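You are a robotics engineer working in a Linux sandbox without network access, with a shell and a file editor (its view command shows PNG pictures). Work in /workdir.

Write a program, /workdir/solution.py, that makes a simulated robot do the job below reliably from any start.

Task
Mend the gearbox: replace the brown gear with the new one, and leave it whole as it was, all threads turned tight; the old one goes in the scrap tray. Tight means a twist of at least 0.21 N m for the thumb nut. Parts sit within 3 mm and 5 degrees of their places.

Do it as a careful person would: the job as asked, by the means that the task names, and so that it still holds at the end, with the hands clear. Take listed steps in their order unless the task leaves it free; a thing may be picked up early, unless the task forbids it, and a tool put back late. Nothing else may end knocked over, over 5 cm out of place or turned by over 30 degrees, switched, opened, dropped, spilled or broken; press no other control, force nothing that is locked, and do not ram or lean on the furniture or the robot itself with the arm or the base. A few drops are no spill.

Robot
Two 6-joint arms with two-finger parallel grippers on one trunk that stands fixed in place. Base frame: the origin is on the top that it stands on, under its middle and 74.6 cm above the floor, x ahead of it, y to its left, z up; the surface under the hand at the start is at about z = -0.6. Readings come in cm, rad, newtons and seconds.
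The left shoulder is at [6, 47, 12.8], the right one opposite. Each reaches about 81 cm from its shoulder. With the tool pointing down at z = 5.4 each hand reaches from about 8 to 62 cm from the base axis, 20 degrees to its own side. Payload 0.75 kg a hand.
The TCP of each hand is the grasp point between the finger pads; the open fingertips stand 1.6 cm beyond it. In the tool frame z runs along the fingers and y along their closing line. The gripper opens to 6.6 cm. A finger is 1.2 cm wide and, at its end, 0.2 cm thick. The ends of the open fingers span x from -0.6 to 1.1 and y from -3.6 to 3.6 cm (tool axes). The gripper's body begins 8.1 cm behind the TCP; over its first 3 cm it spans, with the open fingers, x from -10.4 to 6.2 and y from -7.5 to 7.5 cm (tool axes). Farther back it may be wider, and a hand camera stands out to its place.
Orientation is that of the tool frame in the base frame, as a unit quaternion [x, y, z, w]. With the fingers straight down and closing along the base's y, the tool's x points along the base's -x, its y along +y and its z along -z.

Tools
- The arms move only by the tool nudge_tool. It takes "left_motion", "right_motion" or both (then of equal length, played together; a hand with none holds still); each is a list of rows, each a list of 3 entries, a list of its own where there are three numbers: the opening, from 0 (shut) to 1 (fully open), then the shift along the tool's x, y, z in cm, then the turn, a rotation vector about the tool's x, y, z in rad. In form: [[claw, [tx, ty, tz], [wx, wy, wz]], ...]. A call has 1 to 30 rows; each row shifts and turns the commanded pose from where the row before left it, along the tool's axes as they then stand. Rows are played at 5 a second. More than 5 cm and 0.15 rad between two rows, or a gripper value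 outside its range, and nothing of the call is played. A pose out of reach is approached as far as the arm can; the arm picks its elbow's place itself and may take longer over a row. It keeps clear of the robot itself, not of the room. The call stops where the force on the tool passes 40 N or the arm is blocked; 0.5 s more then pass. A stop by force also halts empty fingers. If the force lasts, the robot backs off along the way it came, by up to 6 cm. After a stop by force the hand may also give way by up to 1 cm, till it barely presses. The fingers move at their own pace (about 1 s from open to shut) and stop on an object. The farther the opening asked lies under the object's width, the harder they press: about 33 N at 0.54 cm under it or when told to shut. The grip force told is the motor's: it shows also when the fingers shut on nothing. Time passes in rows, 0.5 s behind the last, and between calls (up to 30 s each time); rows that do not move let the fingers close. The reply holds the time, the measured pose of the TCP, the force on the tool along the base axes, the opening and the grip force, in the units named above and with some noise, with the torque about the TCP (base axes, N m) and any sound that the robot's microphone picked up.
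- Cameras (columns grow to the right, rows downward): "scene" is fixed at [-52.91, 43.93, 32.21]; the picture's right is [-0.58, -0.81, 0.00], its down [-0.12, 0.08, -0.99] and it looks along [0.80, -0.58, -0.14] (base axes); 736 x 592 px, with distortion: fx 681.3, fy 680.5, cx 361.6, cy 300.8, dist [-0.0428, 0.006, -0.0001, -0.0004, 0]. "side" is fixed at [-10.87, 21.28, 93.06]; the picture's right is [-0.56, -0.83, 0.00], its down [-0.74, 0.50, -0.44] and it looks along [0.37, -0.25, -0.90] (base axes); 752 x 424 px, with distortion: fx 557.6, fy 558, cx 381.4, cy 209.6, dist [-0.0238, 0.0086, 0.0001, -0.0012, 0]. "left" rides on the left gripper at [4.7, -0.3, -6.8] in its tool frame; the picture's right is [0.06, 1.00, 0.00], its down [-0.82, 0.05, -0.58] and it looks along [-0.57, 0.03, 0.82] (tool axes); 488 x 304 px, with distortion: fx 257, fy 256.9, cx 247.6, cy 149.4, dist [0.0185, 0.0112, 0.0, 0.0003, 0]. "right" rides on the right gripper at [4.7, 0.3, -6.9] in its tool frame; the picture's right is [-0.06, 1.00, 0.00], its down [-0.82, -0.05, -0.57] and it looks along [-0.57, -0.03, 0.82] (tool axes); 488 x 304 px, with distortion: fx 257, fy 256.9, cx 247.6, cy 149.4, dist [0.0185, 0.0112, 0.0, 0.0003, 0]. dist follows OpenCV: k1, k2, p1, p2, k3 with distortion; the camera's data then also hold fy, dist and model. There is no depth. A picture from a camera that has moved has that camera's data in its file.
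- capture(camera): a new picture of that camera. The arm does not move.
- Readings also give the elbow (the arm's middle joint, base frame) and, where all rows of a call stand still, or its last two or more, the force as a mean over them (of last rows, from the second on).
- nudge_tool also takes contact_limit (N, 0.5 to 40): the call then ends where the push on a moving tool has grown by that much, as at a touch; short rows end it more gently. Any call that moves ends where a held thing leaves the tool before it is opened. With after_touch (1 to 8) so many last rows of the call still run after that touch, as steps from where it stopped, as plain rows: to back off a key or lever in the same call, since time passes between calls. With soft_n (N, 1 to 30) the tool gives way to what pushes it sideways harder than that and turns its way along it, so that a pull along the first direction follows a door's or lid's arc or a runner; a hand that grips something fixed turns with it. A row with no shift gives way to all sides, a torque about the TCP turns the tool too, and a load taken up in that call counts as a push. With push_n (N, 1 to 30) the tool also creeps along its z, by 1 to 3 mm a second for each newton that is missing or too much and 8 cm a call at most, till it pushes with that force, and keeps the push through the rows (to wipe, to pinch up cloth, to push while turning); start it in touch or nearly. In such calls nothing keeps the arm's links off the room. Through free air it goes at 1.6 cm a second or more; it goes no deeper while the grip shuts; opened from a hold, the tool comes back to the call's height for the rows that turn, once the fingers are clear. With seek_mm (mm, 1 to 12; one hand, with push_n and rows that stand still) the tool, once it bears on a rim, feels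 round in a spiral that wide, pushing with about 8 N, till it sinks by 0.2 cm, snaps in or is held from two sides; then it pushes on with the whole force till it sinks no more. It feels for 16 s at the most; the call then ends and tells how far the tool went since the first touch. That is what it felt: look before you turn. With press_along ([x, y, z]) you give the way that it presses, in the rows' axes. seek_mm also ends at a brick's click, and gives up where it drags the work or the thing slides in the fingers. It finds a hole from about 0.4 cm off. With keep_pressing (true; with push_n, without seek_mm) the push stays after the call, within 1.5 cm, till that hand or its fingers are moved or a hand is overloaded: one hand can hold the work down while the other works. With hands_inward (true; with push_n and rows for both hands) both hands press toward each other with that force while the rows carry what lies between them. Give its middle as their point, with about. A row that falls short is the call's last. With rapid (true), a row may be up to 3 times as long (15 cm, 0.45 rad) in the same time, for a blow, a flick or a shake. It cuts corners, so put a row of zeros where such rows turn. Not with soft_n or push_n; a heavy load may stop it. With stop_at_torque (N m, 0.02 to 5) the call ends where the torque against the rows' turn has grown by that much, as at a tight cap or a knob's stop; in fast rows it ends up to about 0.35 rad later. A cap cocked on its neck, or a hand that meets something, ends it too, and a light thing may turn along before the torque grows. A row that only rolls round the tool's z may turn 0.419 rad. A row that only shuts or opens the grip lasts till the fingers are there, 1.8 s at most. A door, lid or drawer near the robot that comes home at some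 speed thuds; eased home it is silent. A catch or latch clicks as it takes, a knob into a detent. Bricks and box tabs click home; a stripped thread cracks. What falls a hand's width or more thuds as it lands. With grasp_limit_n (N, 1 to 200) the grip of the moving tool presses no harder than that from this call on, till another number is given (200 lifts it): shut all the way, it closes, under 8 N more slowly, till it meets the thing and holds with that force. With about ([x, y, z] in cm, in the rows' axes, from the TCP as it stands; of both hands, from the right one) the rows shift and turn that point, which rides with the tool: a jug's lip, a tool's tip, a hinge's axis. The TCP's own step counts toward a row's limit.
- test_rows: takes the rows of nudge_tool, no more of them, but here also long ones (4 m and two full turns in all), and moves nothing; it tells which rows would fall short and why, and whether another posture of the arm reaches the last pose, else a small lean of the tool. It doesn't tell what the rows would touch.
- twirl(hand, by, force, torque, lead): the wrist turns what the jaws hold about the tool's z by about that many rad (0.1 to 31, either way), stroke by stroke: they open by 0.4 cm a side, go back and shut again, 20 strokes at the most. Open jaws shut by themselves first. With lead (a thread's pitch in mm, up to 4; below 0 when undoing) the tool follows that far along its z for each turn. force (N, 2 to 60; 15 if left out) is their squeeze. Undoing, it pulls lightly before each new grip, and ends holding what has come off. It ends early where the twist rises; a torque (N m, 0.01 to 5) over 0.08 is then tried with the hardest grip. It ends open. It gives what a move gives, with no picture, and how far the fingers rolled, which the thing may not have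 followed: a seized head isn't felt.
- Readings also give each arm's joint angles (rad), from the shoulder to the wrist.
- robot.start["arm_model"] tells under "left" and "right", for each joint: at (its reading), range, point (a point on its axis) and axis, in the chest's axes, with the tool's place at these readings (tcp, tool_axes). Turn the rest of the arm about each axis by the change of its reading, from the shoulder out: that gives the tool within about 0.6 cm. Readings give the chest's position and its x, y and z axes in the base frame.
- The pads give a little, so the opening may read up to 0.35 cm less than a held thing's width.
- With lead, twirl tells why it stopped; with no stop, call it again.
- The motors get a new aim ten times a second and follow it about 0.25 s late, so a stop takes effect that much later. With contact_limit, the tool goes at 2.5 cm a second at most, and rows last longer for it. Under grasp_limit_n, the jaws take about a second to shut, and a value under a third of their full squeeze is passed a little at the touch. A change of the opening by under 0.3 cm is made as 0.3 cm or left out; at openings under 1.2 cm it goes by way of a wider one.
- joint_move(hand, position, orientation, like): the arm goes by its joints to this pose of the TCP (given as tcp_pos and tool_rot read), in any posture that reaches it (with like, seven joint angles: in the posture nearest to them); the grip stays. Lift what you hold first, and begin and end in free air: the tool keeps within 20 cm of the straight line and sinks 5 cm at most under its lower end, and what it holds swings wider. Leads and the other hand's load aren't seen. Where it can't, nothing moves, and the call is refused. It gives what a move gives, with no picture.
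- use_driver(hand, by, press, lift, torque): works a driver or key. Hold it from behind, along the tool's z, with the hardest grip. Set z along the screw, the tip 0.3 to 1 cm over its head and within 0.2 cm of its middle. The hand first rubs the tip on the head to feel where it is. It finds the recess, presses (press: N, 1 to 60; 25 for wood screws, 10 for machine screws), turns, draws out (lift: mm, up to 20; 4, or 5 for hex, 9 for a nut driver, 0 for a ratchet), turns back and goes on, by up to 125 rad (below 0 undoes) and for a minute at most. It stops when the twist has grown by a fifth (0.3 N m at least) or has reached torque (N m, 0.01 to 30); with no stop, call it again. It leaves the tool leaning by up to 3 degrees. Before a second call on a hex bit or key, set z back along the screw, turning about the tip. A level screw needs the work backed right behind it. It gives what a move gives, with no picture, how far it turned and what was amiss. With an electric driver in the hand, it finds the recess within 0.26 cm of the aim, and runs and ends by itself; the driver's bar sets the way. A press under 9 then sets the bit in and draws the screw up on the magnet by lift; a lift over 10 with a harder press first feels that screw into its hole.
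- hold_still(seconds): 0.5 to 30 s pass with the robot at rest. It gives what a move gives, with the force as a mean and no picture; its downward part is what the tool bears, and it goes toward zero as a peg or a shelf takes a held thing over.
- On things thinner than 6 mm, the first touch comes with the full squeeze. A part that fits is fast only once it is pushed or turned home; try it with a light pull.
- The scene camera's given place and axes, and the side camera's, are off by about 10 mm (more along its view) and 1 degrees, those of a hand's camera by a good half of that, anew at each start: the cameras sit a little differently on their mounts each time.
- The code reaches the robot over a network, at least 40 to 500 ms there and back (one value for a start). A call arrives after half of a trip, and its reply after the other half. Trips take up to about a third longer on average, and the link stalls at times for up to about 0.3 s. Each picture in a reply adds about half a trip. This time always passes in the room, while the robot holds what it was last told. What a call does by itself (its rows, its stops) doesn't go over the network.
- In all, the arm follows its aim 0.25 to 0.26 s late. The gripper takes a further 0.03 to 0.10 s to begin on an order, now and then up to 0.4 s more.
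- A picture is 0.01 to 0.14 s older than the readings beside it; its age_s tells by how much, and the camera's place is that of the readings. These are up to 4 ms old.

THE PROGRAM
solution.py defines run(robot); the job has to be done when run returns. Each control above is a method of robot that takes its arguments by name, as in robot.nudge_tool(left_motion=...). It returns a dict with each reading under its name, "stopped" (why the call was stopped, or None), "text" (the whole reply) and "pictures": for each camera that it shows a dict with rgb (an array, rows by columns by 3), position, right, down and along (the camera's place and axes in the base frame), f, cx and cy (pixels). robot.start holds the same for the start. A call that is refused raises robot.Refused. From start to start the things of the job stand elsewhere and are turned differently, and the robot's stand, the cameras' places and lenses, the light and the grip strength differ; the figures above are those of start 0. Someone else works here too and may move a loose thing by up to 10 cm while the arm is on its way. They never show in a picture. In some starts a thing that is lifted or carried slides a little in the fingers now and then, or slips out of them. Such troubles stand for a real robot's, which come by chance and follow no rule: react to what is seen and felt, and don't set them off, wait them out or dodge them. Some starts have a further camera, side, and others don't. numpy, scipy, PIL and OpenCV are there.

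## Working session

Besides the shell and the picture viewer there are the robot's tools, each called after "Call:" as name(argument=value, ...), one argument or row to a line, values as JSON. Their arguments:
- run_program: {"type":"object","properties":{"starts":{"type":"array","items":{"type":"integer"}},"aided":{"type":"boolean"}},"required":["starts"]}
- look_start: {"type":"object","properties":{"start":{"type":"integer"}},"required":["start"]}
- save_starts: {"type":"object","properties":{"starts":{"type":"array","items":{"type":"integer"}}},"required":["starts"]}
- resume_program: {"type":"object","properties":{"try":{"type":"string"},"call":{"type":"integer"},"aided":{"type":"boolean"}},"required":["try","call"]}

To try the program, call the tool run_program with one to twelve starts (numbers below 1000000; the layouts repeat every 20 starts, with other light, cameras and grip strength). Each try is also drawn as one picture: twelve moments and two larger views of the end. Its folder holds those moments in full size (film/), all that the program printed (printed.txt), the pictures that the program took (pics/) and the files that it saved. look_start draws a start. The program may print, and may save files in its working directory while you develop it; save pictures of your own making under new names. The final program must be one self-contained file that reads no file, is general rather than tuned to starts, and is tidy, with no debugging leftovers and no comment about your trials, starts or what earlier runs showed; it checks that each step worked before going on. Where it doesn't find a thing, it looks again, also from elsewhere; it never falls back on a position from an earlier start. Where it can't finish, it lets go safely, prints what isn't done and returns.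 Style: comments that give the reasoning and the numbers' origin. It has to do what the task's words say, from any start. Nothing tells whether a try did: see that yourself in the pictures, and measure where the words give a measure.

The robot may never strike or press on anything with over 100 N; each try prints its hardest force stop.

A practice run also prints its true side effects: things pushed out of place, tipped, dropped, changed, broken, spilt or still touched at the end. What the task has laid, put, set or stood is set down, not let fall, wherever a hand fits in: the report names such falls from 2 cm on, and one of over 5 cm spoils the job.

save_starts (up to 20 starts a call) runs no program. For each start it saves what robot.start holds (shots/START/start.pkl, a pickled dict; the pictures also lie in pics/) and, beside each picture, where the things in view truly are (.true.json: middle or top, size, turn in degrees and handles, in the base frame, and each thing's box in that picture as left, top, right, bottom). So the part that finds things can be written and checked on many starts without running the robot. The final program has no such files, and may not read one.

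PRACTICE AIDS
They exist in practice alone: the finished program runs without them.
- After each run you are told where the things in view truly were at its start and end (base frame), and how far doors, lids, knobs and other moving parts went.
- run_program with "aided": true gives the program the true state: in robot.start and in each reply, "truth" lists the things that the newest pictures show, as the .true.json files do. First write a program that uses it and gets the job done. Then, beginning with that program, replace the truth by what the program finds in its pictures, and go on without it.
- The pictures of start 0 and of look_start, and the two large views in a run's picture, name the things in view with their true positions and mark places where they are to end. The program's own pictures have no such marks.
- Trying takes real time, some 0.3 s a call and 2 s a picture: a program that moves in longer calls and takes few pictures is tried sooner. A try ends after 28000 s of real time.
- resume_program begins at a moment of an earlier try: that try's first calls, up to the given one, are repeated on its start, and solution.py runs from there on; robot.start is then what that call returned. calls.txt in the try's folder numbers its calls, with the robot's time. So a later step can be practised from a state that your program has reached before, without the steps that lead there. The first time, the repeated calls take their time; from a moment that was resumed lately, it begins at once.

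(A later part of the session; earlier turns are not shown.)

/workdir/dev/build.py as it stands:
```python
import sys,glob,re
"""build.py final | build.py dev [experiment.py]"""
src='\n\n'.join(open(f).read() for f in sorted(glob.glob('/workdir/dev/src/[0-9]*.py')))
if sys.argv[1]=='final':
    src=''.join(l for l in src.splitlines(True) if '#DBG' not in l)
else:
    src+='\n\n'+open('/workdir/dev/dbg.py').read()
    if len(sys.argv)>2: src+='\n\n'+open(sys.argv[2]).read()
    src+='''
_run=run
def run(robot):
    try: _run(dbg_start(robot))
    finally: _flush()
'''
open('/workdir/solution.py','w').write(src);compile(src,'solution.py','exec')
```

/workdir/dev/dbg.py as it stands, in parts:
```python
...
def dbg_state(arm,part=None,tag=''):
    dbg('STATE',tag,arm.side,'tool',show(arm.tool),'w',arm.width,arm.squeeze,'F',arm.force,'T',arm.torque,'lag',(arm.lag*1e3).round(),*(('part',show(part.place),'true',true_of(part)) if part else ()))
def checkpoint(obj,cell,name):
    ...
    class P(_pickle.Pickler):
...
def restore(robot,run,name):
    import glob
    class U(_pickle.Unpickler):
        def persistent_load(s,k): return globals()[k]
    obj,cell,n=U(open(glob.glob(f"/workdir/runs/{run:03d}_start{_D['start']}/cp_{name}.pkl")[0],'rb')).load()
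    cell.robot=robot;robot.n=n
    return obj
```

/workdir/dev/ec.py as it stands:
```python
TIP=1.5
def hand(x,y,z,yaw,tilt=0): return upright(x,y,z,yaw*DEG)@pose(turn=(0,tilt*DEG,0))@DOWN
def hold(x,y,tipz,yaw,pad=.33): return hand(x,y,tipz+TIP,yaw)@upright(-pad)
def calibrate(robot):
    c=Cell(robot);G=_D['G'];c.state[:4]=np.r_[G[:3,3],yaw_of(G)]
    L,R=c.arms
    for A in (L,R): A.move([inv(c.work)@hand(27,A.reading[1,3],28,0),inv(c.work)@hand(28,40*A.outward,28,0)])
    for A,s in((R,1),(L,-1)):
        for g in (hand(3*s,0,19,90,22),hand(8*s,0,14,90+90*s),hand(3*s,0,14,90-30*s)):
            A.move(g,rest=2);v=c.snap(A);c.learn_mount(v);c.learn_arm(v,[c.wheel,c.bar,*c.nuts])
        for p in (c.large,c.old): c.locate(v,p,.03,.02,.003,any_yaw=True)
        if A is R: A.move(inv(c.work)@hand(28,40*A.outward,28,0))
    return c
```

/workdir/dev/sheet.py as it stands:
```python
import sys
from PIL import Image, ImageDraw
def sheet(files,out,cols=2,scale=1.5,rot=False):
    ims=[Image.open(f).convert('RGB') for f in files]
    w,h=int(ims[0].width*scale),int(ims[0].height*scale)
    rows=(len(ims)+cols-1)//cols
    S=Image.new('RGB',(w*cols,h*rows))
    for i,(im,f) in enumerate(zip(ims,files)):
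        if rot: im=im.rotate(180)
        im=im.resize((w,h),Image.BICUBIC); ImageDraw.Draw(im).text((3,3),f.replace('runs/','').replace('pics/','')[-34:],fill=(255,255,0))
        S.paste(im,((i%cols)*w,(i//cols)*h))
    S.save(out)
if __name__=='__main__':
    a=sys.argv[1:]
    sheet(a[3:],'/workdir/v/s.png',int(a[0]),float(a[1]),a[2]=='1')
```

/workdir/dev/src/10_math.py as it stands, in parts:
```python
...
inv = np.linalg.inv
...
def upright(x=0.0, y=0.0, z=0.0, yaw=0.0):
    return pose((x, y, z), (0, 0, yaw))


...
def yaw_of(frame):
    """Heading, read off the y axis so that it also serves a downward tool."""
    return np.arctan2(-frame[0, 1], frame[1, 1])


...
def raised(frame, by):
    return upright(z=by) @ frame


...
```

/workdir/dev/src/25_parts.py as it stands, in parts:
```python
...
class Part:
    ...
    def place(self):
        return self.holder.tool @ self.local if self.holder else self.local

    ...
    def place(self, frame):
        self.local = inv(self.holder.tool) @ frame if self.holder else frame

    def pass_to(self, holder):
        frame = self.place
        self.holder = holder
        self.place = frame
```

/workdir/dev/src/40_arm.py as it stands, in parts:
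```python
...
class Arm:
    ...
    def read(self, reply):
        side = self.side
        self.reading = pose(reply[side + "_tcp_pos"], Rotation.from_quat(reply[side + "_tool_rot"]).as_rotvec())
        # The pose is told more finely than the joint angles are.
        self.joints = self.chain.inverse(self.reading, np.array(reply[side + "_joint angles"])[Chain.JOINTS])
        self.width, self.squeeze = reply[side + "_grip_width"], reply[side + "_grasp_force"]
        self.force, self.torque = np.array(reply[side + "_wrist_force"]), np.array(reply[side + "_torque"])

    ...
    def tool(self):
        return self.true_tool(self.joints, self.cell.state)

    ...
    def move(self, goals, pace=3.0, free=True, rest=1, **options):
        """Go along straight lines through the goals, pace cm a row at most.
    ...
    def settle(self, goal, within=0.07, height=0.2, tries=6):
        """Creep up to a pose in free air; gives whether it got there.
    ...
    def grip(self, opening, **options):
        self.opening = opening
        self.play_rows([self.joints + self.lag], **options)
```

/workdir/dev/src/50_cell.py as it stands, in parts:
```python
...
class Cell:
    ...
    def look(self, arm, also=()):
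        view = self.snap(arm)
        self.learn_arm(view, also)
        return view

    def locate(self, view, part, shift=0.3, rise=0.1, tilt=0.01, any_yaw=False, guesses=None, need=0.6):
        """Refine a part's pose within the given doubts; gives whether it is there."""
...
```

```bash
cd /workdir && cat > o.sh <<'E'
#!/bin/bash
# o.sh run [start]: compact log
cat runs/$(printf %03d $1)_start${2:-*}/out.txt | sed 's/lag \[[^]]*\]//; s/  */ /g; s/\[ /[/g; s/ \]/]/g' | cut -c1-200
E
chmod +x o.sh; ./o.sh 10 | grep -v -e learn -e settle
```

```text
[156] STATE turned left tool [-10.92 0.28 7.56 104.51 0.17] w 2.68 33.0 F [3. -8. -0.5] T [0. 0. -0.11] part [-10.82 -0.05 5.5 -7.61 0.33] true [-10.8 0.01 5.48 171.88 0.]
[157] locate thumb nut hits 85 share 0.96 [-10.83 -0.04 5.55 -8.53 0.18] true [-10.8 0.01 5.48 171.88 0.]
[158] STATE pull left tool [-10.91 0.25 7.57 104.49 0.32] w 2.67 32.5 F [0.2 -4.6 -8.9] T [-0.18 -0.09 0.05] part [-10.83 -0.04 5.55 -8.53 0.18] true [-10.8 0.01 5.48 171.88 0.]
[167] STATE turned left tool [-10.9 0.26 7.62 104.32 0.37] w 2.67 32.9 F [1.4 -4.5 2.3] T [0.14 0.01 -0.13] part [-10.83 -0.04 5.55 -8.53 0.18] true [-10.8 0.01 5.58 -8.12 0.]
[168] locate thumb nut hits 85 share 0.97 [-10.83 -0.04 5.62 -8. 0.36] true [-10.8 0.01 5.58 -8.12 0.]
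[169] STATE pull left tool [-10.9 0.25 7.64 104.29 0.28] w 2.67 32.8 F [-0.5 -1.3 -15.8] T [-0.33 -0.25 0.13] part [-10.83 -0.04 5.62 -8. 0.36] true [-10.8 0.01 5.58 -8.12 0.]
[177] STATE turned left tool [-10.92 0.21 7.59 104.64 0.03] w 2.67 33.2 F [1.7 -2.9 -1.6] T [-0.22 -0.05 -0.03] part [-10.83 -0.04 5.62 -8. 0.36] true [-10.8 0.01 5.58 171.88 0.]
[178] locate thumb nut hits 84 share 0.96 [-10.84 -0.04 5.69 -7.81 0.35] true [-10.8 0.01 5.58 171.88 0.]
[179] STATE pull left tool [-10.92 0.22 7.6 104.63 0.21] w 2.67 33.2 F [1.8 -6.3 -10.2] T [-0.25 -0.25 0.07] part [-10.84 -0.04 5.69 -7.81 0.35] true [-10.8 0.01 5.58 171.88 0.]
[189] STATE turned left tool [-10.9 0.24 7.63 104.89 0.48] w 2.67 32.8 F [0.8 -0.8 1.7] T [0. 0.1 -0.08] part [-10.84 -0.04 5.69 -7.81 0.35] true [-10.8 0.01 5.68 -7.12 0.]
[190] locate thumb nut hits 85 share 0.96 [-10.83 -0.05 5.75 -6.73 0.41] true [-10.8 0.01 5.68 -7.12 0.]
[191] STATE pull left tool [-10.9 0.24 7.64 104.84 0.42] w 2.67 32.8 F [-1.9 0.2 -12.7] T [-0.32 -0.01 0.05] part [-10.83 -0.05 5.75 -6.73 0.41] true [-10.8 0.01 5.68 -7.12 0.]
[199] STATE turned left tool [-10.93 0.3 7.85 104.68 0.25] w 2.68 32.9 F [2.1 -5.1 -1.1] T [-0.05 -0.01 -0.04] part [-10.83 -0.05 5.75 -6.73 0.41] true [-10.8 0.01 5.78 171.88 1.]
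[200] locate thumb nut hits 89 share 1.00 [-10.85 -0.05 5.92 -7.83 0.4] true [-10.8 0.01 5.78 171.88 1.]
[201] STATE pull left tool [-11.11 0.28 8.1 104.65 0.35] w 2.68 33.3 F [-0.3 0.8 -3.7] T [-0.01 -0.03 0.05] part [-10.85 -0.05 5.92 -7.83 0.4] true [-11.02 -0.05 6.08 172.88 1.]
[210] STATE turned left tool [-10.92 0.28 7.79 104.41 0.35] w 2.69 33.7 F [2.2 -7. -0.2] T [0.01 -0.02 -0.1] part [-10.85 -0.05 5.92 -7.83 0.4] true [-10.8 0.01 5.68 -7.12 2.]
[211] locate thumb nut hits 88 share 0.99 [-10.85 -0.06 5.8 -7.83 0.66] true [-10.8 0.01 5.68 -7.12 2.]
[212] STATE pull left tool [-10.92 0.29 7.96 104.54 0.29] w 2.68 33.1 F [1. -3.9 -3.8] T [-0.16 -0.09 0.04] part [-10.85 -0.06 5.8 -7.83 0.66] true [-10.8 0.01 5.78 -7.12 2.]
[223] STATE turned left tool [-10.74 0.17 8. 104.79 0.34] w 2.68 33.2 F [1.6 -5.1 -0.8] T [0.08 0.07 -0.08] part [-10.85 -0.06 5.8 -7.83 0.66] true [-10.62 -0.12 5.88 172.88 0.]
[224] locate thumb nut hits 87 share 0.96 [-10.66 -0.16 6.01 -7.86 0.48] true [-10.62 -0.12 5.88 172.88 0.]
[225] STATE pull left tool [-10.8 0.12 8.34 104.76 0.29] w 2.68 32.7 F [-0.3 -0.6 -3.3] T [-0.01 0.01 0.04] part [-10.66 -0.16 6.01 -7.86 0.48] true [-10.64 -0.22 6.28 172.88 0.]
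[226] locate thumb nut hits 92 share 1.00 [-10.7 -0.22 6.36 -7.68 0.3] true [-10.64 -0.22 6.28 172.88 0.]
[228] locate thumb nut hits 88 share 0.97 [-10.67 -0.17 8.1 -7.65 0.35] true [-10.64 -0.22 7.98 172.88 0.] inhand [-0.35 0.01 -2. -112.35 0.39]
[230] locate thumb nut hits 85 share 0.95 [-11.47 -3.12 8.22 -8.17 0.58] true [-11.46 -3.12 8.18 171.88 0.] inhand [-0.35 0.01 -2. -112.33 0.38]
[230] CHECKPOINT off
```

```bash
cd /workdir && python3 dev/sheet.py 2 1 0 runs/010_start16/v0{200,211,228,230}.jpg
```

```text
(no output)
```

View /workdir/v/s.png

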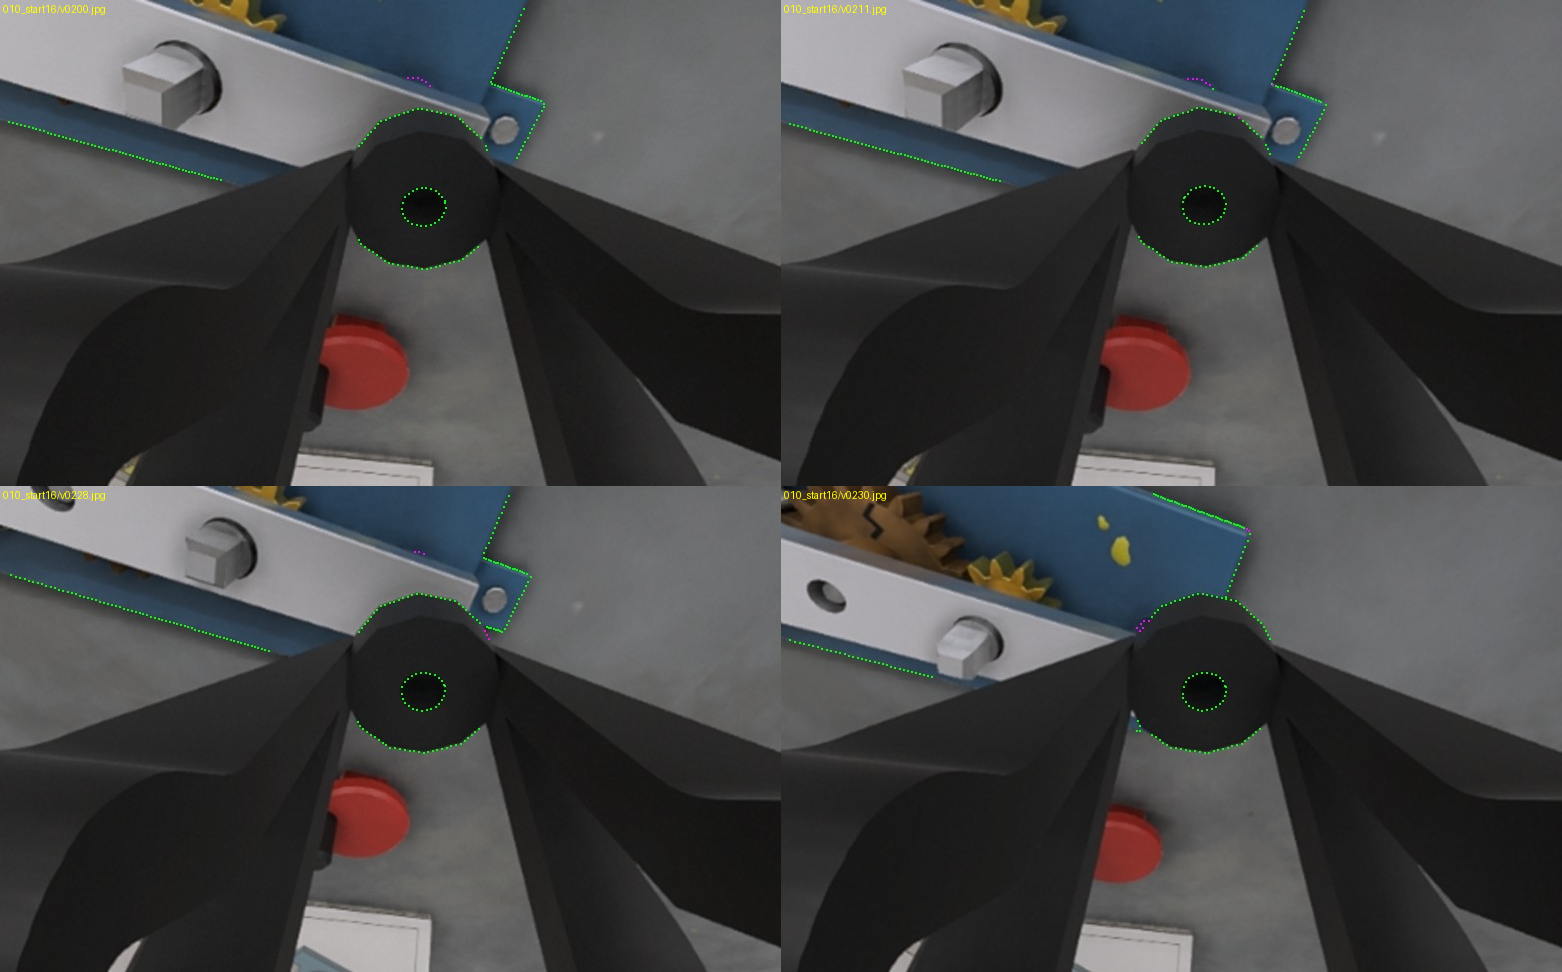

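```bash
cd /workdir/dev && cat >> ec.py <<'E'
def arc(x,y,z0,z1,a,b,pad=.33):
    n=int(abs(b-a)/6)+1
    return [hold(x,y,z0+(z1-z0)*k/n,a+(b-a)*k/n,pad) for k in range(1,n+1)]
E
cat > e1.py <<'E'
exec(open('/workdir/dev/ec.py').read())
def run(robot):
    c=restore(robot,10,'off');A=c.arms[0];N=c.nuts[0]
    g=hold(-10.8,0,6.3+.5,105,.35);A.move(raised(g,1));A.move(g,.5);v=c.look(A);c.locate(v,N,.1,.1,.05);A.settle(g,.05,.1);dbg_state(A,N,'above')
    A.move(raised(g,-.9),.2,free=False);dbg_state(A,N,'down');checkpoint(c,c,'down')
    for k in range(11):
        z=A.tool[2,3]-TIP-(.25 if k<2 else 0)
        s=A.move(arc(-10.8,0,z,z-.06,105,-75),free=False,stop_at_torque=.2)
        dbg_state(A,N,'turned')
        v=c.look(A);c.locate(v,N,.1,.2,any_yaw=True)
        if k<2:
            t=A.tool;A.move(raised(t,.4),.2,free=False,rest=2);dbg_state(A,N,'pull');A.move(t,free=False)
        N.pass_to(None);A.grip(4.5);z=N.place[2,3]+.45
        A.move(arc(-10.8,0,z,z,-75,105));A.settle(hold(-10.8,0,z,105),.1,.1);A.grip(0)
    checkpoint(c,c,'near')
    z=A.tool[2,3]-TIP
    for a in range(105,-165,-10):
        A.move(arc(-10.8,0,z,z,a,a-10),free=False,rest=2);dbg_state(A,N,'turn')
        if abs(A.torque[2])>.8: break
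E
python3 build.py dev e1.py
```

```text
(no output)
```

Call:
resume_program(
  try="010_start16",
  call=230,
  aided=true,
)

```text
start 16: the program ran to its end; ended at 819 s after 122 calls; force stops 0; side effects: gd nut0 is still touched; picture: runs/011_start16/film.png
truly, at the start (base frame, cm): brass pinion middle [23.4, 7.4, 3.3], turned -80.0 degrees; large gear middle [25.2, -2.6, 1.8], turned -80.0 degrees; new gear middle [38.6, -8.2, 0.4], turned -161.0 degrees; bridge bar middle [24.4, 2.0, 3.7], turned -80.0 degrees; hand wheel middle [23.4, 7.4, 7.0], turned -80.0 degrees; thumb nut middle [22.5, 12.6, 5.0], turned -80.0 degrees; thumb nut middle [26.3, -8.7, 5.0], turned -80.0 degrees; brown gear middle [24.1, 3.4, 1.8], turned -80.0 degrees; scrap top [36.9, -21.4, -0.4], turned -81.0 degrees; scrap tray middle [36.9, -21.4, 0.5], turned -81.0 degrees; leaflet middle [58.1, 8.5, 12.5], turned -73.0 degrees
truly, at the end (base frame, cm): brass pinion middle [23.4, 7.3, 3.3], turned -80.0 degrees; large gear middle [25.2, -2.6, 1.8], turned -80.0 degrees; new gear middle [38.6, -8.2, 0.4], turned -161.0 degrees; bridge bar middle [24.4, 2.0, 3.7], turned -80.0 degrees; hand wheel middle [34.1, 16.0, 1.8], turned -80.0 degrees; thumb nut middle [22.5, 12.6, 5.0], turned 62.0 degrees; thumb nut middle [26.3, -8.7, 5.0], turned -80.0 degrees; brown gear middle [24.1, 3.4, 1.8], turned -80.0 degrees; scrap top [36.9, -21.4, -0.4], turned -81.0 degrees; scrap tray middle [36.9, -21.4, 0.5], turned -81.0 degrees; leaflet middle [58.1, 8.5, 12.5], turned -73.0 degrees
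```

```bash
cd /workdir; ./o.sh 11 | grep -v -e learn -e settle | sed 's/part \[[^]]*\]//'
```

```text
[233] locate thumb nut hits 89 share 1.00 [-10.62 0.05 6.36 -7.16 0.26] true [-10.59 0.08 6.28 172.88 0.] inhand [-0.35 0. -2. -112.47 0.3]
[234] STATE above left tool [-10.87 0.36 8.26 105.19 0.24] w 2.68 33.5 F [1.3 -4.4 -0.5] T [0.03 -0.01 0.11]  true [-10.7 -0.01 6.18 172.88 0.]
[235] STATE down left tool [-10.94 0.31 7.77 105.1 0.22] w 2.68 32.6 F [-1.1 2.3 10.1] T [-0.26 -0.13 0.01]  true [-10.8 0.01 5.68 172.88 0.]
[235] CHECKPOINT down
[237] STATE turned left tool [-10.74 -0.41 7.7 -74.81 0.18] w 2.67 33.1 F [2.1 -2.6 3.4] T [0. 0.04 0.11]  true [-10.8 0.01 5.58 -7.12 0.]
[238] locate thumb nut hits 90 share 0.99 [-10.84 0.02 5.68 173.22 0.38] true [-10.8 0.01 5.58 -7.12 0.] inhand [-0.37 0. -1.98 -111.82 0.68]
[239] STATE pull left tool [-10.74 -0.36 7.67 -75.2 0.4] w 2.67 33.0 F [1.2 -1.5 -11.6] T [-0.35 -0.32 0.08]  true [-10.8 0.01 5.58 -7.12 0.]
[250] STATE turned left tool [-10.73 -0.36 7.62 -74.38 0.24] w 2.68 32.9 F [0.7 0.1 4.1] T [-0.03 -0.01 0.11]  true [-10.8 0.01 5.58 172.88 0.]
[251] locate thumb nut hits 90 share 0.99 [-10.83 0.02 5.6 172.89 0.53] true [-10.8 0.01 5.58 172.88 0.]
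[252] STATE pull left tool [-10.75 -0.32 7.6 -74.49 0.39] w 2.68 32.7 F [0.2 0.3 -6.6] T [-0.13 -0.1 -0.01]  true [-10.8 0.01 5.58 172.88 0.]
[262] STATE turned left tool [-10.72 -0.4 7.44 -74.28 0.24] w 2.67 33.0 F [2.6 -5.1 0.5] T [-0.08 -0.04 0.12]  true [-10.8 0.01 5.48 -6.12 0.]
[263] locate thumb nut hits 89 share 0.98 [-10.83 0.01 5.54 173.13 0.63] true [-10.8 0.01 5.48 -6.12 0.]
[269] STATE turned left tool [-10.73 -0.38 7.45 -74.53 0.11] w 2.67 32.8 F [-0.2 -0.3 0.4] T [-0.17 -0.11 0.1]  true [-10.8 0.01 5.38 172.88 0.]
[270] locate thumb nut hits 88 share 0.97 [-10.83 0.02 5.47 172.73 0.65] true [-10.8 0.01 5.38 172.88 0.]
[276] STATE turned left tool [-10.7 -0.39 7.3 -74.34 0.26] w 2.67 32.6 F [1.2 -4.7 0.2] T [-0.07 -0.06 0.13]  true [-10.8 0.01 5.38 -6.12 0.]
[277] locate thumb nut hits 89 share 0.97 [-10.82 0.01 5.43 173.35 0.56] true [-10.8 0.01 5.38 -6.12 0.]
[283] STATE turned left tool [-10.76 -0.32 7.32 -74.57 0.13] w 2.67 33.0 F [2.3 -2.5 -0.3] T [0. -0.04 0.11]  true [-10.8 0.01 5.28 173.88 0.]
[284] locate thumb nut hits 87 share 0.97 [-10.84 0.01 5.36 173.64 0.66] true [-10.8 0.01 5.28 173.88 0.]
[290] STATE turned left tool [-10.76 -0.36 7.26 -74.49 0.26] w 2.68 33.2 F [3.9 -4.7 1.1] T [0.02 0. 0.08]  true [-10.8 0.01 5.28 -7.12 0.]
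[291] locate thumb nut hits 87 share 0.95 [-10.83 0.01 5.29 173.42 0.64] true [-10.8 0.01 5.28 -7.12 0.]
[298] STATE turned left tool [-10.73 -0.31 7.11 -74.38 0.43] w 2.67 33.0 F [1.8 -2.1 -0.3] T [-0.07 -0.06 0.12]  true [-10.8 0.01 5.18 173.88 0.]
[299] locate thumb nut hits 83 share 0.94 [-10.82 0. 5.23 174.17 0.5] true [-10.8 0.01 5.18 173.88 0.]
[306] STATE turned left tool [-10.74 -0.32 7.14 -74.87 0.21] w 2.67 33.2 F [2.4 -1.8 -0.9] T [-0.01 -0.12 0.07]  true [-10.8 0.01 5.08 -7.12 0.]
[307] locate thumb nut hits 83 share 0.95 [-10.82 0.02 5.18 172.74 0.45] true [-10.8 0.01 5.08 -7.12 0.]
[313] STATE turned left tool [-10.73 -0.39 7.12 -74.41 0.46] w 2.68 32.6 F [1.6 -3.7 -0.4] T [-0.21 -0.09 0.13]  true [-10.8 0.01 5.08 173.88 0.]
[314] locate thumb nut hits 82 share 0.91 [-10.83 -0. 5.11 173.28 0.41] true [-10.8 0.01 5.08 173.88 0.]
[320] STATE turned left tool [-10.76 -0.38 6.97 -74.33 0.2] w 2.67 33.1 F [0.9 -1.9 0.7] T [-0.02 0.03 0.15]  true [-10.8 0.01 4.98 -6.12 0.]
[321] locate thumb nut hits 82 share 0.91 [-10.84 0.02 5.04 173.88 0.48] true [-10.8 0.01 4.98 -6.12 0.]
[325] CHECKPOINT near
[326] STATE turn left tool [-10.87 0.36 6.9 95.9 0.08] w 2.67 33.1 F [-1.1 1.1 -0.4] T [0.33 0.16 0.12]  true [-10.8 0.01 4.98 -16.12 0.]
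[327] STATE turn left tool [-10.81 0.35 6.91 85.71 0.19] w 2.67 33.2 F [-1.1 0.7 0.1] T [0.32 0.09 0.1]  true [-10.8 0.01 4.98 -26.12 0.]
[328] STATE turn left tool [-10.73 0.33 6.91 75.15 0.15] w 2.67 32.7 F [-2.6 3.4 -0.3] T [-0.23 -0.25 0.14]  true [-10.8 0.01 4.98 -37.12 0.]
[329] STATE turn left tool [-10.66 0.31 6.89 65.38 0.22] w 2.67 33.6 F [-1.1 3.7 1.1] T [-0.04 -0.3 0.08]  true [-10.8 0.01 4.98 -47.12 0.]
[330] STATE turn left tool [-10.61 0.31 6.91 55.41 0.28] w 2.67 33.1 F [-1.9 4. 0.7] T [-0.24 -0.22 0.13]  true [-10.8 0.01 4.98 -56.12 0.]
[331] STATE turn left tool [-10.53 0.25 6.9 45.53 0.33] w 2.67 33.0 F [-2.1 3.1 0.6] T [-0.28 -0.19 0.08]  true [-10.8 0.01 4.98 -66.12 0.]
[332] STATE turn left tool [-10.49 0.22 6.9 35.57 0.03] w 2.67 32.5 F [-1.7 4.5 0.1] T [-0.36 0.11 0.06]  true [-10.8 0.01 4.98 -76.12 0.]
[333] STATE turn left tool [-10.45 0.16 6.91 25.63 0.14] w 2.67 32.8 F [2.6 -3.9 0.3] T [0.16 0.13 0.06]  true [-10.8 0.01 4.98 -86.12 0.]
[334] STATE turn left tool [-10.44 0.08 6.91 15.83 0.05] w 2.67 33.3 F [1.6 -3.5 0.6] T [0.16 0.12 0.08]  true [-10.8 0.01 4.98 -96.12 0.]
[335] STATE turn left tool [-10.42 -0. 6.91 5.6 0.19] w 2.67 33.5 F [3.1 -4.7 0.2] T [0.05 -0.03 0.06]  true [-10.8 0.01 4.98 -106.12 0.]
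[336] STATE turn left tool [-10.44 -0.06 6.88 -4.54 0.04] w 2.67 33.2 F [0.8 -3.9 1.8] T [0.02 -0.18 0.12]  true [-10.8 0.01 4.98 -116.12 0.]
[337] STATE turn left tool [-10.43 -0.13 6.91 -14.54 0.09] w 2.67 32.4 F [2.2 -4.1 0.4] T [0. -0.12 0.09]  true [-10.8 0.01 4.98 -126.12 0.]
[338] STATE turn left tool [-10.47 -0.19 6.89 -24.54 0.1] w 2.67 32.8 F [2. -5.9 -0.4] T [0.1 -0.04 0.06]  true [-10.8 0.01 4.98 -136.12 0.]
[339] STATE turn left tool [-10.48 -0.23 6.87 -34.52 0.08] w 2.67 33.2 F [-0.4 -3.9 0.5] T [-0.16 -0.31 0.16]  true [-10.8 0.01 4.98 -146.12 0.]
[340] STATE turn left tool [-10.54 -0.3 6.89 -44.59 0.07] w 2.67 32.8 F [0.7 -3.7 0.6] T [0.05 -0.1 0.08]  true [-10.8 0.01 4.98 -157.12 0.]
[341] STATE turn left tool [-10.62 -0.36 6.89 -54.51 0.1] w 2.67 33.3 F [1. -5.8 -0.8] T [-0.01 -0.16 0.08]  true [-10.8 0.01 4.98 -166.12 0.]
[342] STATE turn left tool [-10.67 -0.39 6.88 -64.22 0.08] w 2.67 33.4 F [-0.5 -3.8 1.2] T [-0.02 -0.08 0.16]  true [-10.8 0.01 4.98 -176.12 0.]
[343] STATE turn left tool [-10.72 -0.4 6.88 -73.99 0.06] w 2.67 33.0 F [2.4 -6.3 -0.2] T [-0.24 -0.11 0.21]  true [-10.8 0.01 4.98 173.88 0.]
[344] STATE turn left tool [-10.78 -0.42 6.87 -83.88 0.11] w 2.67 32.9 F [1.8 -7.2 -0.5] T [0.26 0.12 0.37]  true [-10.8 0.01 4.98 163.88 0.]
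[345] STATE turn left tool [-10.86 -0.44 6.87 -93.48 0.24] w 2.67 33.0 F [0.6 -4.9 0.8] T [-0.12 -0.05 0.54]  true [-10.8 0.01 4.88 154.88 0.]
[346] STATE turn left tool [-10.94 -0.43 6.86 -103.15 0.33] w 2.69 32.1 F [0.1 -5.3 -0.2] T [0.22 -0.13 0.7]  true [-10.8 0.01 4.88 146.88 0.]
[347] STATE turn left tool [-11.03 -0.53 6.87 -113.24 0.84] w 2.78 32.9 F [-1.9 -1.6 -0.6] T [-0.29 0.14 0.59]  true [-10.8 0.01 4.88 142.88 0.]
[348] STATE turn left tool [-11.26 -0.69 6.88 -123.41 0.93] w 2.86 33.0 F [-3.2 -0.9 0.3] T [-0.08 0.1 0.67]  true [-10.8 0.01 4.88 142.88 0.]
[349] STATE turn left tool [-11.55 -0.77 6.87 -133.96 1.58] w 2.76 33.0 F [-4.9 5.3 7.8] T [0.18 -0.09 0.47]  true [-10.8 0.01 4.88 141.88 0.]
[350] STATE turn left tool [-11.86 -0.73 6.87 -143.94 2.05] w 2.65 32.8 F [-8.4 12.6 11.1] T [0.04 -0.11 0.59]  true [-10.8 0.01 4.88 141.88 0.]
[351] STATE turn left tool [-11.77 -0.52 6.88 -153.73 1.7] w 2.68 32.9 F [-6.7 8.5 4.8] T [0.08 0.42 0.4]  true [-10.8 0.01 4.88 141.88 0.]
[352] STATE turn left tool [-11.71 -0.45 6.89 -157.66 1.37] w 2.69 33.0 F [-4.2 7.5 3.3] T [-0.12 0.41 0.55]  true [-10.8 0.01 4.88 141.88 0.]
```

```bash
cd /workdir/dev && cat >> ec.py <<'E'
def put(c,A,P,place,clear=9):
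    goal=place@inv(P.local);up=A.tool.copy();up[2,3]=max(up[2,3],goal[2,3]+clear)
    A.move([up,raised(goal,clear),raised(goal,1.5)],2);v=c.look(A);c.locate(v,P,.1,.1,.03);goal=place@inv(P.local)
    A.move(raised(goal,-.2),.3,free=False);dbg_state(A,P,'put');A.move(A.tool);P.pass_to(None);A.grip(min(A.width+2,6.6));A.move(raised(goal,4),1.5);v=c.look(A);c.locate(v,P,.2,.1,.01)
    A.move(raised(goal,clear+3))
def take(c,A,P,tip,yaw,opening,force,x=0):
    g=lambda:upright(*P.place[:3,3],yaw_of(P.place))@hold(x,0,tip,yaw)
    A.opening=opening;A.move([raised(g(),9),raised(g(),3)]);v=c.look(A);c.locate(v,P,.15);A.settle(raised(g(),2));A.move(g(),.7);A.settle(g(),.07,.1)
    A.grip(0,grasp_limit_n=force);dbg_state(A,P,'grip');v=c.look(A);c.locate(v,P,.1,.1,.02);P.pass_to(A)
def away(c,A): A.move([raised(A.tool,8),inv(c.work)@hand(28,40*A.outward,28,0)])
E
cat > e1.py <<'E'
exec(open('/workdir/dev/ec.py').read())
def run(robot):
    c=restore(robot,10,'off');A=c.arms[0];N=c.nuts[0]
    put(c,A,N,upright(-19,5,0,yaw_of(N.place)));away(c,A)
    A=c.arms[1];N=c.nuts[1];a0,a1=67.5,292.5
    A.move([hold(12,0,16,67.5)])
    take(c,A,N,.5,a0,4.5,200);N.pass_to(None)
    for k in range(14):
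        z=A.tool[2,3]-TIP
        A.move(arc(10.8,0,z,z+.08,a0,a1),free=False)
        v=c.look(A);c.locate(v,N,.1,.2,any_yaw=True)
        if N.place[2,3]>5.55:
            t=A.tool;A.move(raised(t,.7),.2,free=False,rest=2);dbg_state(A,N,'pull')
            if A.tool[2,3]>t[2,3]+.25: break
            A.move(t,free=False)
        A.grip(4.5);z=N.place[2,3]+.45
        A.move(arc(10.8,0,z,z,a1,a0));A.settle(hold(10.8,0,z,a0),.1,.1);A.grip(0)
    v=c.look(A);c.locate(v,N,.2,.4,.05,any_yaw=True);N.pass_to(A)
    A.move(raised(A.tool,3),.5);A.move(arc(10.8,0,10,10,a1,157.5))
    put(c,A,N,upright(18,-6,0,yaw_of(N.place)));away(c,A)
    checkpoint(c,c,'nuts')
    A=c.arms[0];B=c.bar;A.move(hold(-5,0,18,0))
    take(c,A,B,.15,0,4.6,200);t=A.tool
    for dz in np.arange(.5,4.1,.5):
        A.move(raised(t,dz),.3,free=False);dbg_state(A,B,'pull')
    v=c.look(A);c.locate(v,B,.1,.1,.03)
    checkpoint(c,c,'barup')
    put(c,A,B,upright(0,-9,0,0),8)
    checkpoint(c,c,'bar')
    for g in (hand(-4,-3,7,90,35),hand(-9,-2,7,90,35),hand(3,-3,7,90,35),hand(-3,0,9,90,10),hand(-6,0,9,20,20),hand(0,1,9,160,20)):
        A.move(g,rest=2);v=c.look(A)
        for p in (c.large,c.old,c.pinion): c.locate(v,p,.03,.02,.003,any_yaw=True)
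E
python3 build.py dev e1.py
```

```text
(no output)
```

Call:
resume_program(
  try="010_start16",
  call=230,
  aided=true,
)

```text
start 16: the program ran to its end; ended at 856 s after 156 calls; force stops 0; side effects: none; picture: runs/012_start16/film.png
truly, at the start (base frame, cm): brass pinion middle [23.4, 7.4, 3.3], turned -80.0 degrees; large gear middle [25.2, -2.6, 1.8], turned -80.0 degrees; new gear middle [38.6, -8.2, 0.4], turned -161.0 degrees; bridge bar middle [24.4, 2.0, 3.7], turned -80.0 degrees; hand wheel middle [23.4, 7.4, 7.0], turned -80.0 degrees; thumb nut middle [22.5, 12.6, 5.0], turned -80.0 degrees; thumb nut middle [26.3, -8.7, 5.0], turned -80.0 degrees; brown gear middle [24.1, 3.4, 1.8], turned -80.0 degrees; scrap top [36.9, -21.4, -0.4], turned -81.0 degrees; scrap tray middle [36.9, -21.4, 0.5], turned -81.0 degrees; leaflet middle [58.1, 8.5, 12.5], turned -73.0 degrees
truly, at the end (base frame, cm): brass pinion middle [23.4, 7.4, 3.3], turned -80.0 degrees; large gear middle [25.2, -2.6, 1.8], turned -80.0 degrees; new gear middle [38.6, -8.2, 0.4], turned -161.0 degrees; bridge bar middle [15.6, 0.3, -0.3], turned -80.0 degrees; hand wheel middle [34.1, 16.0, 1.8], turned -80.0 degrees; thumb nut middle [25.8, 21.7, 0.1], turned 93.0 degrees; thumb nut middle [21.6, -16.6, 0.1], turned -125.0 degrees; brown gear middle [24.1, 3.4, 1.8], turned -80.0 degrees; scrap top [36.9, -21.4, -0.4], turned -81.0 degrees; scrap tray middle [36.9, -21.4, 0.5], turned -81.0 degrees; leaflet middle [58.1, 8.5, 12.5], turned -73.0 degrees
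```

```bash
cd /workdir; ./o.sh 12 | grep -v -e learn -e settle | sed 's/part \[[^]]*\]//'
```

```text
[232] locate thumb nut hits 90 share 0.99 [-18.83 4.97 1.67 -7.97 0.61] true [-18.75 4.99 1.58 171.88 1.] inhand [-0.36 0. -1.99 -112.29 0.4]
[233] STATE put left tool [-19.24 5.25 2.02 104.5 0.4] w 2.68 33.2 F [-0.2 1.5 9.1] T [0.09 0.05 -0.02]  true [-19.16 4.96 -0.02 171.88 0.]
[237] locate thumb nut hits 88 share 0.90 [-19.15 4.91 0.07 -7.66 0.17] true [-19.18 4.86 -0.02 172.88 0.]
[242] locate thumb nut hits 81 share 0.85 [10.8 -0.01 4.99 -0.24 0.11] true [10.83 0.01 4.88 -0.12 0.]
[252] STATE grip right tool [10.92 0.27 6.98 67.21 0.13] w 2.68 33.3 F [3. 5.6 0.] T [-0.29 0.1 -0.03]  true [10.83 0.01 4.98 -0.12 0.]
[253] locate thumb nut hits 70 share 0.81 [10.81 -0.05 5. -0.03 0.5] true [10.83 0.01 4.98 -0.12 0.]
[256] locate thumb nut hits 85 share 0.98 [10.83 0.09 5.11 -15.26 0.58] true [10.83 0.01 4.98 -135.12 0.]
[266] locate thumb nut hits 87 share 0.99 [10.82 0.09 5.21 -1.14 0.64] true [10.83 0.01 5.08 89.88 0.]
[274] locate thumb nut hits 86 share 0.99 [10.83 0.1 5.28 -15.33 0.5] true [10.83 0.01 5.18 -46.12 0.]
[281] locate thumb nut hits 88 share 1.00 [10.82 0.12 5.38 -30.78 0.42] true [10.83 0.01 5.28 178.88 0.]
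[288] locate thumb nut hits 83 share 0.99 [10.82 0.11 5.45 -15.9 0.5] true [10.83 0.01 5.28 43.88 0.]
[296] locate thumb nut hits 87 share 1.00 [10.83 0.11 5.52 -30.63 0.45] true [10.83 0.01 5.38 -91.12 0.]
[303] locate thumb nut hits 86 share 1.00 [10.83 0.13 5.6 -16.03 0.55] true [10.83 0.01 5.48 133.88 0.]
[304] STATE pull right tool [10.91 -0.11 7.62 -68.14 0.45] w 2.67 32.9 F [1.6 3.7 -11.8] T [0.24 -0.05 0.04]  true [10.83 0.01 5.48 133.88 0.]
[312] locate thumb nut hits 87 share 1.00 [10.83 0.12 5.7 -30.51 0.51] true [10.83 0.01 5.58 -1.12 0.]
[313] STATE pull right tool [10.9 -0.09 7.68 -68.13 0.54] w 2.67 32.7 F [2.8 6.5 -9.2] T [0.03 0.06 0.06]  true [10.83 0.01 5.58 -1.12 0.]
[321] locate thumb nut hits 85 share 1.00 [10.83 0.12 5.77 -15.9 0.61] true [10.83 0.01 5.58 -136.12 0.]
[322] STATE pull right tool [10.88 -0.06 7.79 -68.25 0.44] w 2.67 33.2 F [1.5 1.3 -17.5] T [0.15 -0.02 0.08]  true [10.83 0.01 5.68 -135.12 0.]
[330] locate thumb nut hits 86 share 1.00 [10.83 0.09 5.89 -1.27 0.73] true [10.82 -0.09 5.68 88.88 0.]
[331] STATE pull right tool [11.04 -0.23 8.23 -67.98 0.45] w 2.67 32.5 F [0.4 -0.8 -3.7] T [0.08 0. 0.]  true [10.92 -0.1 6.18 88.88 1.]
[332] locate thumb nut hits 87 share 1.00 [10.97 0. 6.35 -0.99 1.02] true [10.92 -0.1 6.18 88.88 1.]
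[336] locate thumb nut hits 86 share 1.00 [17.64 -6.02 1.9 -135.87 0.54] true [17.59 -5.97 1.78 -46.12 0.] inhand [-0.25 0.01 -1.88 67.12 1.28]
[337] STATE put right tool [17.58 -5.87 1.96 157.34 1.11] w 2.67 32.7 F [-0.7 -0.3 8.7] T [-0.09 0.11 -0.1]  true [17.79 -6. -0.02 -45.12 1.]
[341] locate thumb nut hits 88 share 0.94 [17.81 -6.03 0.08 -136.11 0.4] true [17.79 -6. -0.02 -45.12 0.]
[343] CHECKPOINT nuts
[346] locate bridge bar hits 283 share 0.98 [-0.02 -0.03 3.97 0. 0.06] true [-0.03 0.02 3.98 -0.12 0.]
[356] STATE grip left tool [0.36 -0.05 5.76 0.12 0.12] w 2.55 32.7 F [0.1 0.3 -0.8] T [0.07 0.05 0.03]  true [-0.03 0.02 3.98 -0.12 0.]
[357] locate bridge bar hits 253 share 0.89 [-0.02 -0.01 3.94 -0.05 0.58] true [-0.03 0.02 3.98 -0.12 0.]
[358] STATE pull left tool [0.32 -0. 6.14 -0.01 0.49] w 2.55 33.1 F [-0.6 2.5 -2.8] T [-0.11 -0.01 0.03]  true [-0.03 0.02 4.28 -0.12 0.]
[359] STATE pull left tool [0.29 -0.07 6.22 0.18 0.64] w 2.55 33.3 F [0.4 -1.9 -4.6] T [0.09 -0.03 -0.08]  true [-0.05 -0.08 4.28 -0.12 1.]
[360] STATE pull left tool [0.38 -0.03 6.84 0.28 0.56] w 2.55 32.8 F [2.3 -3.7 -3.2] T [0.03 0.03 -0.06]  true [-0.03 0.02 4.88 -0.12 1.]
[361] STATE pull left tool [0.31 -0.08 7.14 0.2 0.91] w 2.55 32.7 F [1.2 -1.3 -4.6] T [0. -0.04 -0.05]  true [-0.05 -0.08 5.08 -0.12 1.]
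[362] STATE pull left tool [0.32 -0.04 7.67 0.3 0.97] w 2.55 33.0 F [0.5 -0.6 -4.7] T [0. -0.02 0.05]  true [-0.05 -0.08 5.68 -0.12 1.]
[363] STATE pull left tool [0.33 -0.01 8.1 0.21 0.91] w 2.55 32.8 F [0.6 -0.9 -4.9] T [-0.07 -0.02 0.04]  true [-0.05 -0.08 6.08 -0.12 1.]
[364] STATE pull left tool [0.31 -0.03 8.66 0.24 0.96] w 2.55 33.9 F [0.5 -1.4 -4.9] T [0.05 0.01 0.04]  true [-0.05 -0.08 6.58 -0.12 1.]
[365] STATE pull left tool [0.31 0. 9.11 0.23 1.] w 2.55 32.8 F [-0.9 0.2 -5.5] T [-0.04 -0.02 0.05]  true [-0.03 0.02 7.08 -0.12 1.]
[366] locate bridge bar hits 295 share 0.84 [-0.11 -0.02 7.3 0.13 0.9] true [-0.03 0.02 7.08 -0.12 1.] inhand [-0.37 -0.01 -1.81 -0.17 0.59]
[366] CHECKPOINT barup
[368] locate bridge bar hits 351 share 0.93 [0.27 -9.08 1.74 -0.22 0.29] true [0.27 -9.07 1.58 -0.12 1.] inhand [-0.37 -0.01 -1.81 -0.17 1.04]
[369] STATE put left tool [0.39 -8.95 1.86 0.16 1.] w 2.55 32.8 F [0.5 -1.4 10.5] T [0.23 0.14 -0.04]  true [0.1 -8.94 -0.02 -0.12 1.]
[373] locate bridge bar hits 448 share 1.00 [0.02 -8.92 0.04 0.06 0.12] true [0.1 -8.94 -0.02 -0.12 0.]
[374] CHECKPOINT bar
[376] locate large gear NOTHING
[376] locate brown gear hits 107 share 0.80 [-1.45 0.01 1.4 0.09 0.03] true [-1.46 -0.03 1.38 -0.12 0.]
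[376] locate pinion hits 54 share 0.43 [-5.51 0.01 1.4 15.37 0.07] true [-5.52 -0.02 1.38 -0.12 1.]
[378] locate large gear hits 15 share 0.85 [4.62 -0. 1.4 -6.11 0.01] true [4.64 0. 1.38 -0.12 0.]
[378] locate brown gear NOTHING
[378] locate pinion hits 42 share 0.59 [-5.48 0.01 1.4 -15.07 0.09] true [-5.52 -0.02 1.38 -0.12 1.]
[380] locate large gear hits 162 share 0.91 [4.6 -0.01 1.41 -6.43 0.03] true [4.64 0. 1.38 -0.12 0.]
[380] locate brown gear hits 58 share 0.80 [-1.46 -0.01 1.4 -0.01 0.02] true [-1.46 -0.03 1.38 -0.12 0.]
[380] locate pinion NOTHING
[382] locate large gear hits 134 share 0.92 [4.64 -0.02 1.44 -6.44 0.18] true [4.64 0. 1.38 -0.12 0.]
[382] locate brown gear hits 110 share 0.74 [-1.43 0.01 1.41 -0.03 0.07] true [-1.46 -0.03 1.38 -0.12 0.]
[382] locate pinion hits 46 share 0.51 [-5.5 0.01 1.4 15.27 0.08] true [-5.52 -0.02 1.38 -0.12 1.]
[384] locate large gear hits 28 share 0.63 [4.62 -0.01 1.45 -7.23 0.2] true [4.64 0. 1.38 -0.12 0.]
[384] locate brown gear hits 62 share 0.60 [-1.4 -0. 1.41 -0.12 0.07] true [-1.46 -0.03 1.38 -0.12 0.]
[384] locate pinion hits 72 share 0.68 [-5.46 0.03 1.4 -14.71 0.15] true [-5.52 -0.02 1.38 -0.12 1.]
[386] locate large gear hits 107 share 0.72 [4.62 -0.02 1.45 -6.53 0.2] true [4.64 0. 1.38 -0.12 0.]
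[386] locate brown gear hits 91 share 0.64 [-1.46 -0.01 1.41 0.13 0.06] true [-1.46 -0.03 1.38 -0.12 0.]
[386] locate pinion hits 40 share 0.43 [-5.5 0. 1.4 -14.88 0.13] true [-5.52 -0.02 1.38 -0.12 1.]
```

```bash
cd /workdir && python3 dev/sheet.py 2 1 1 runs/012_start16/v0{366,376,378,380,382,384}.jpg
```

```text
(no output)
```

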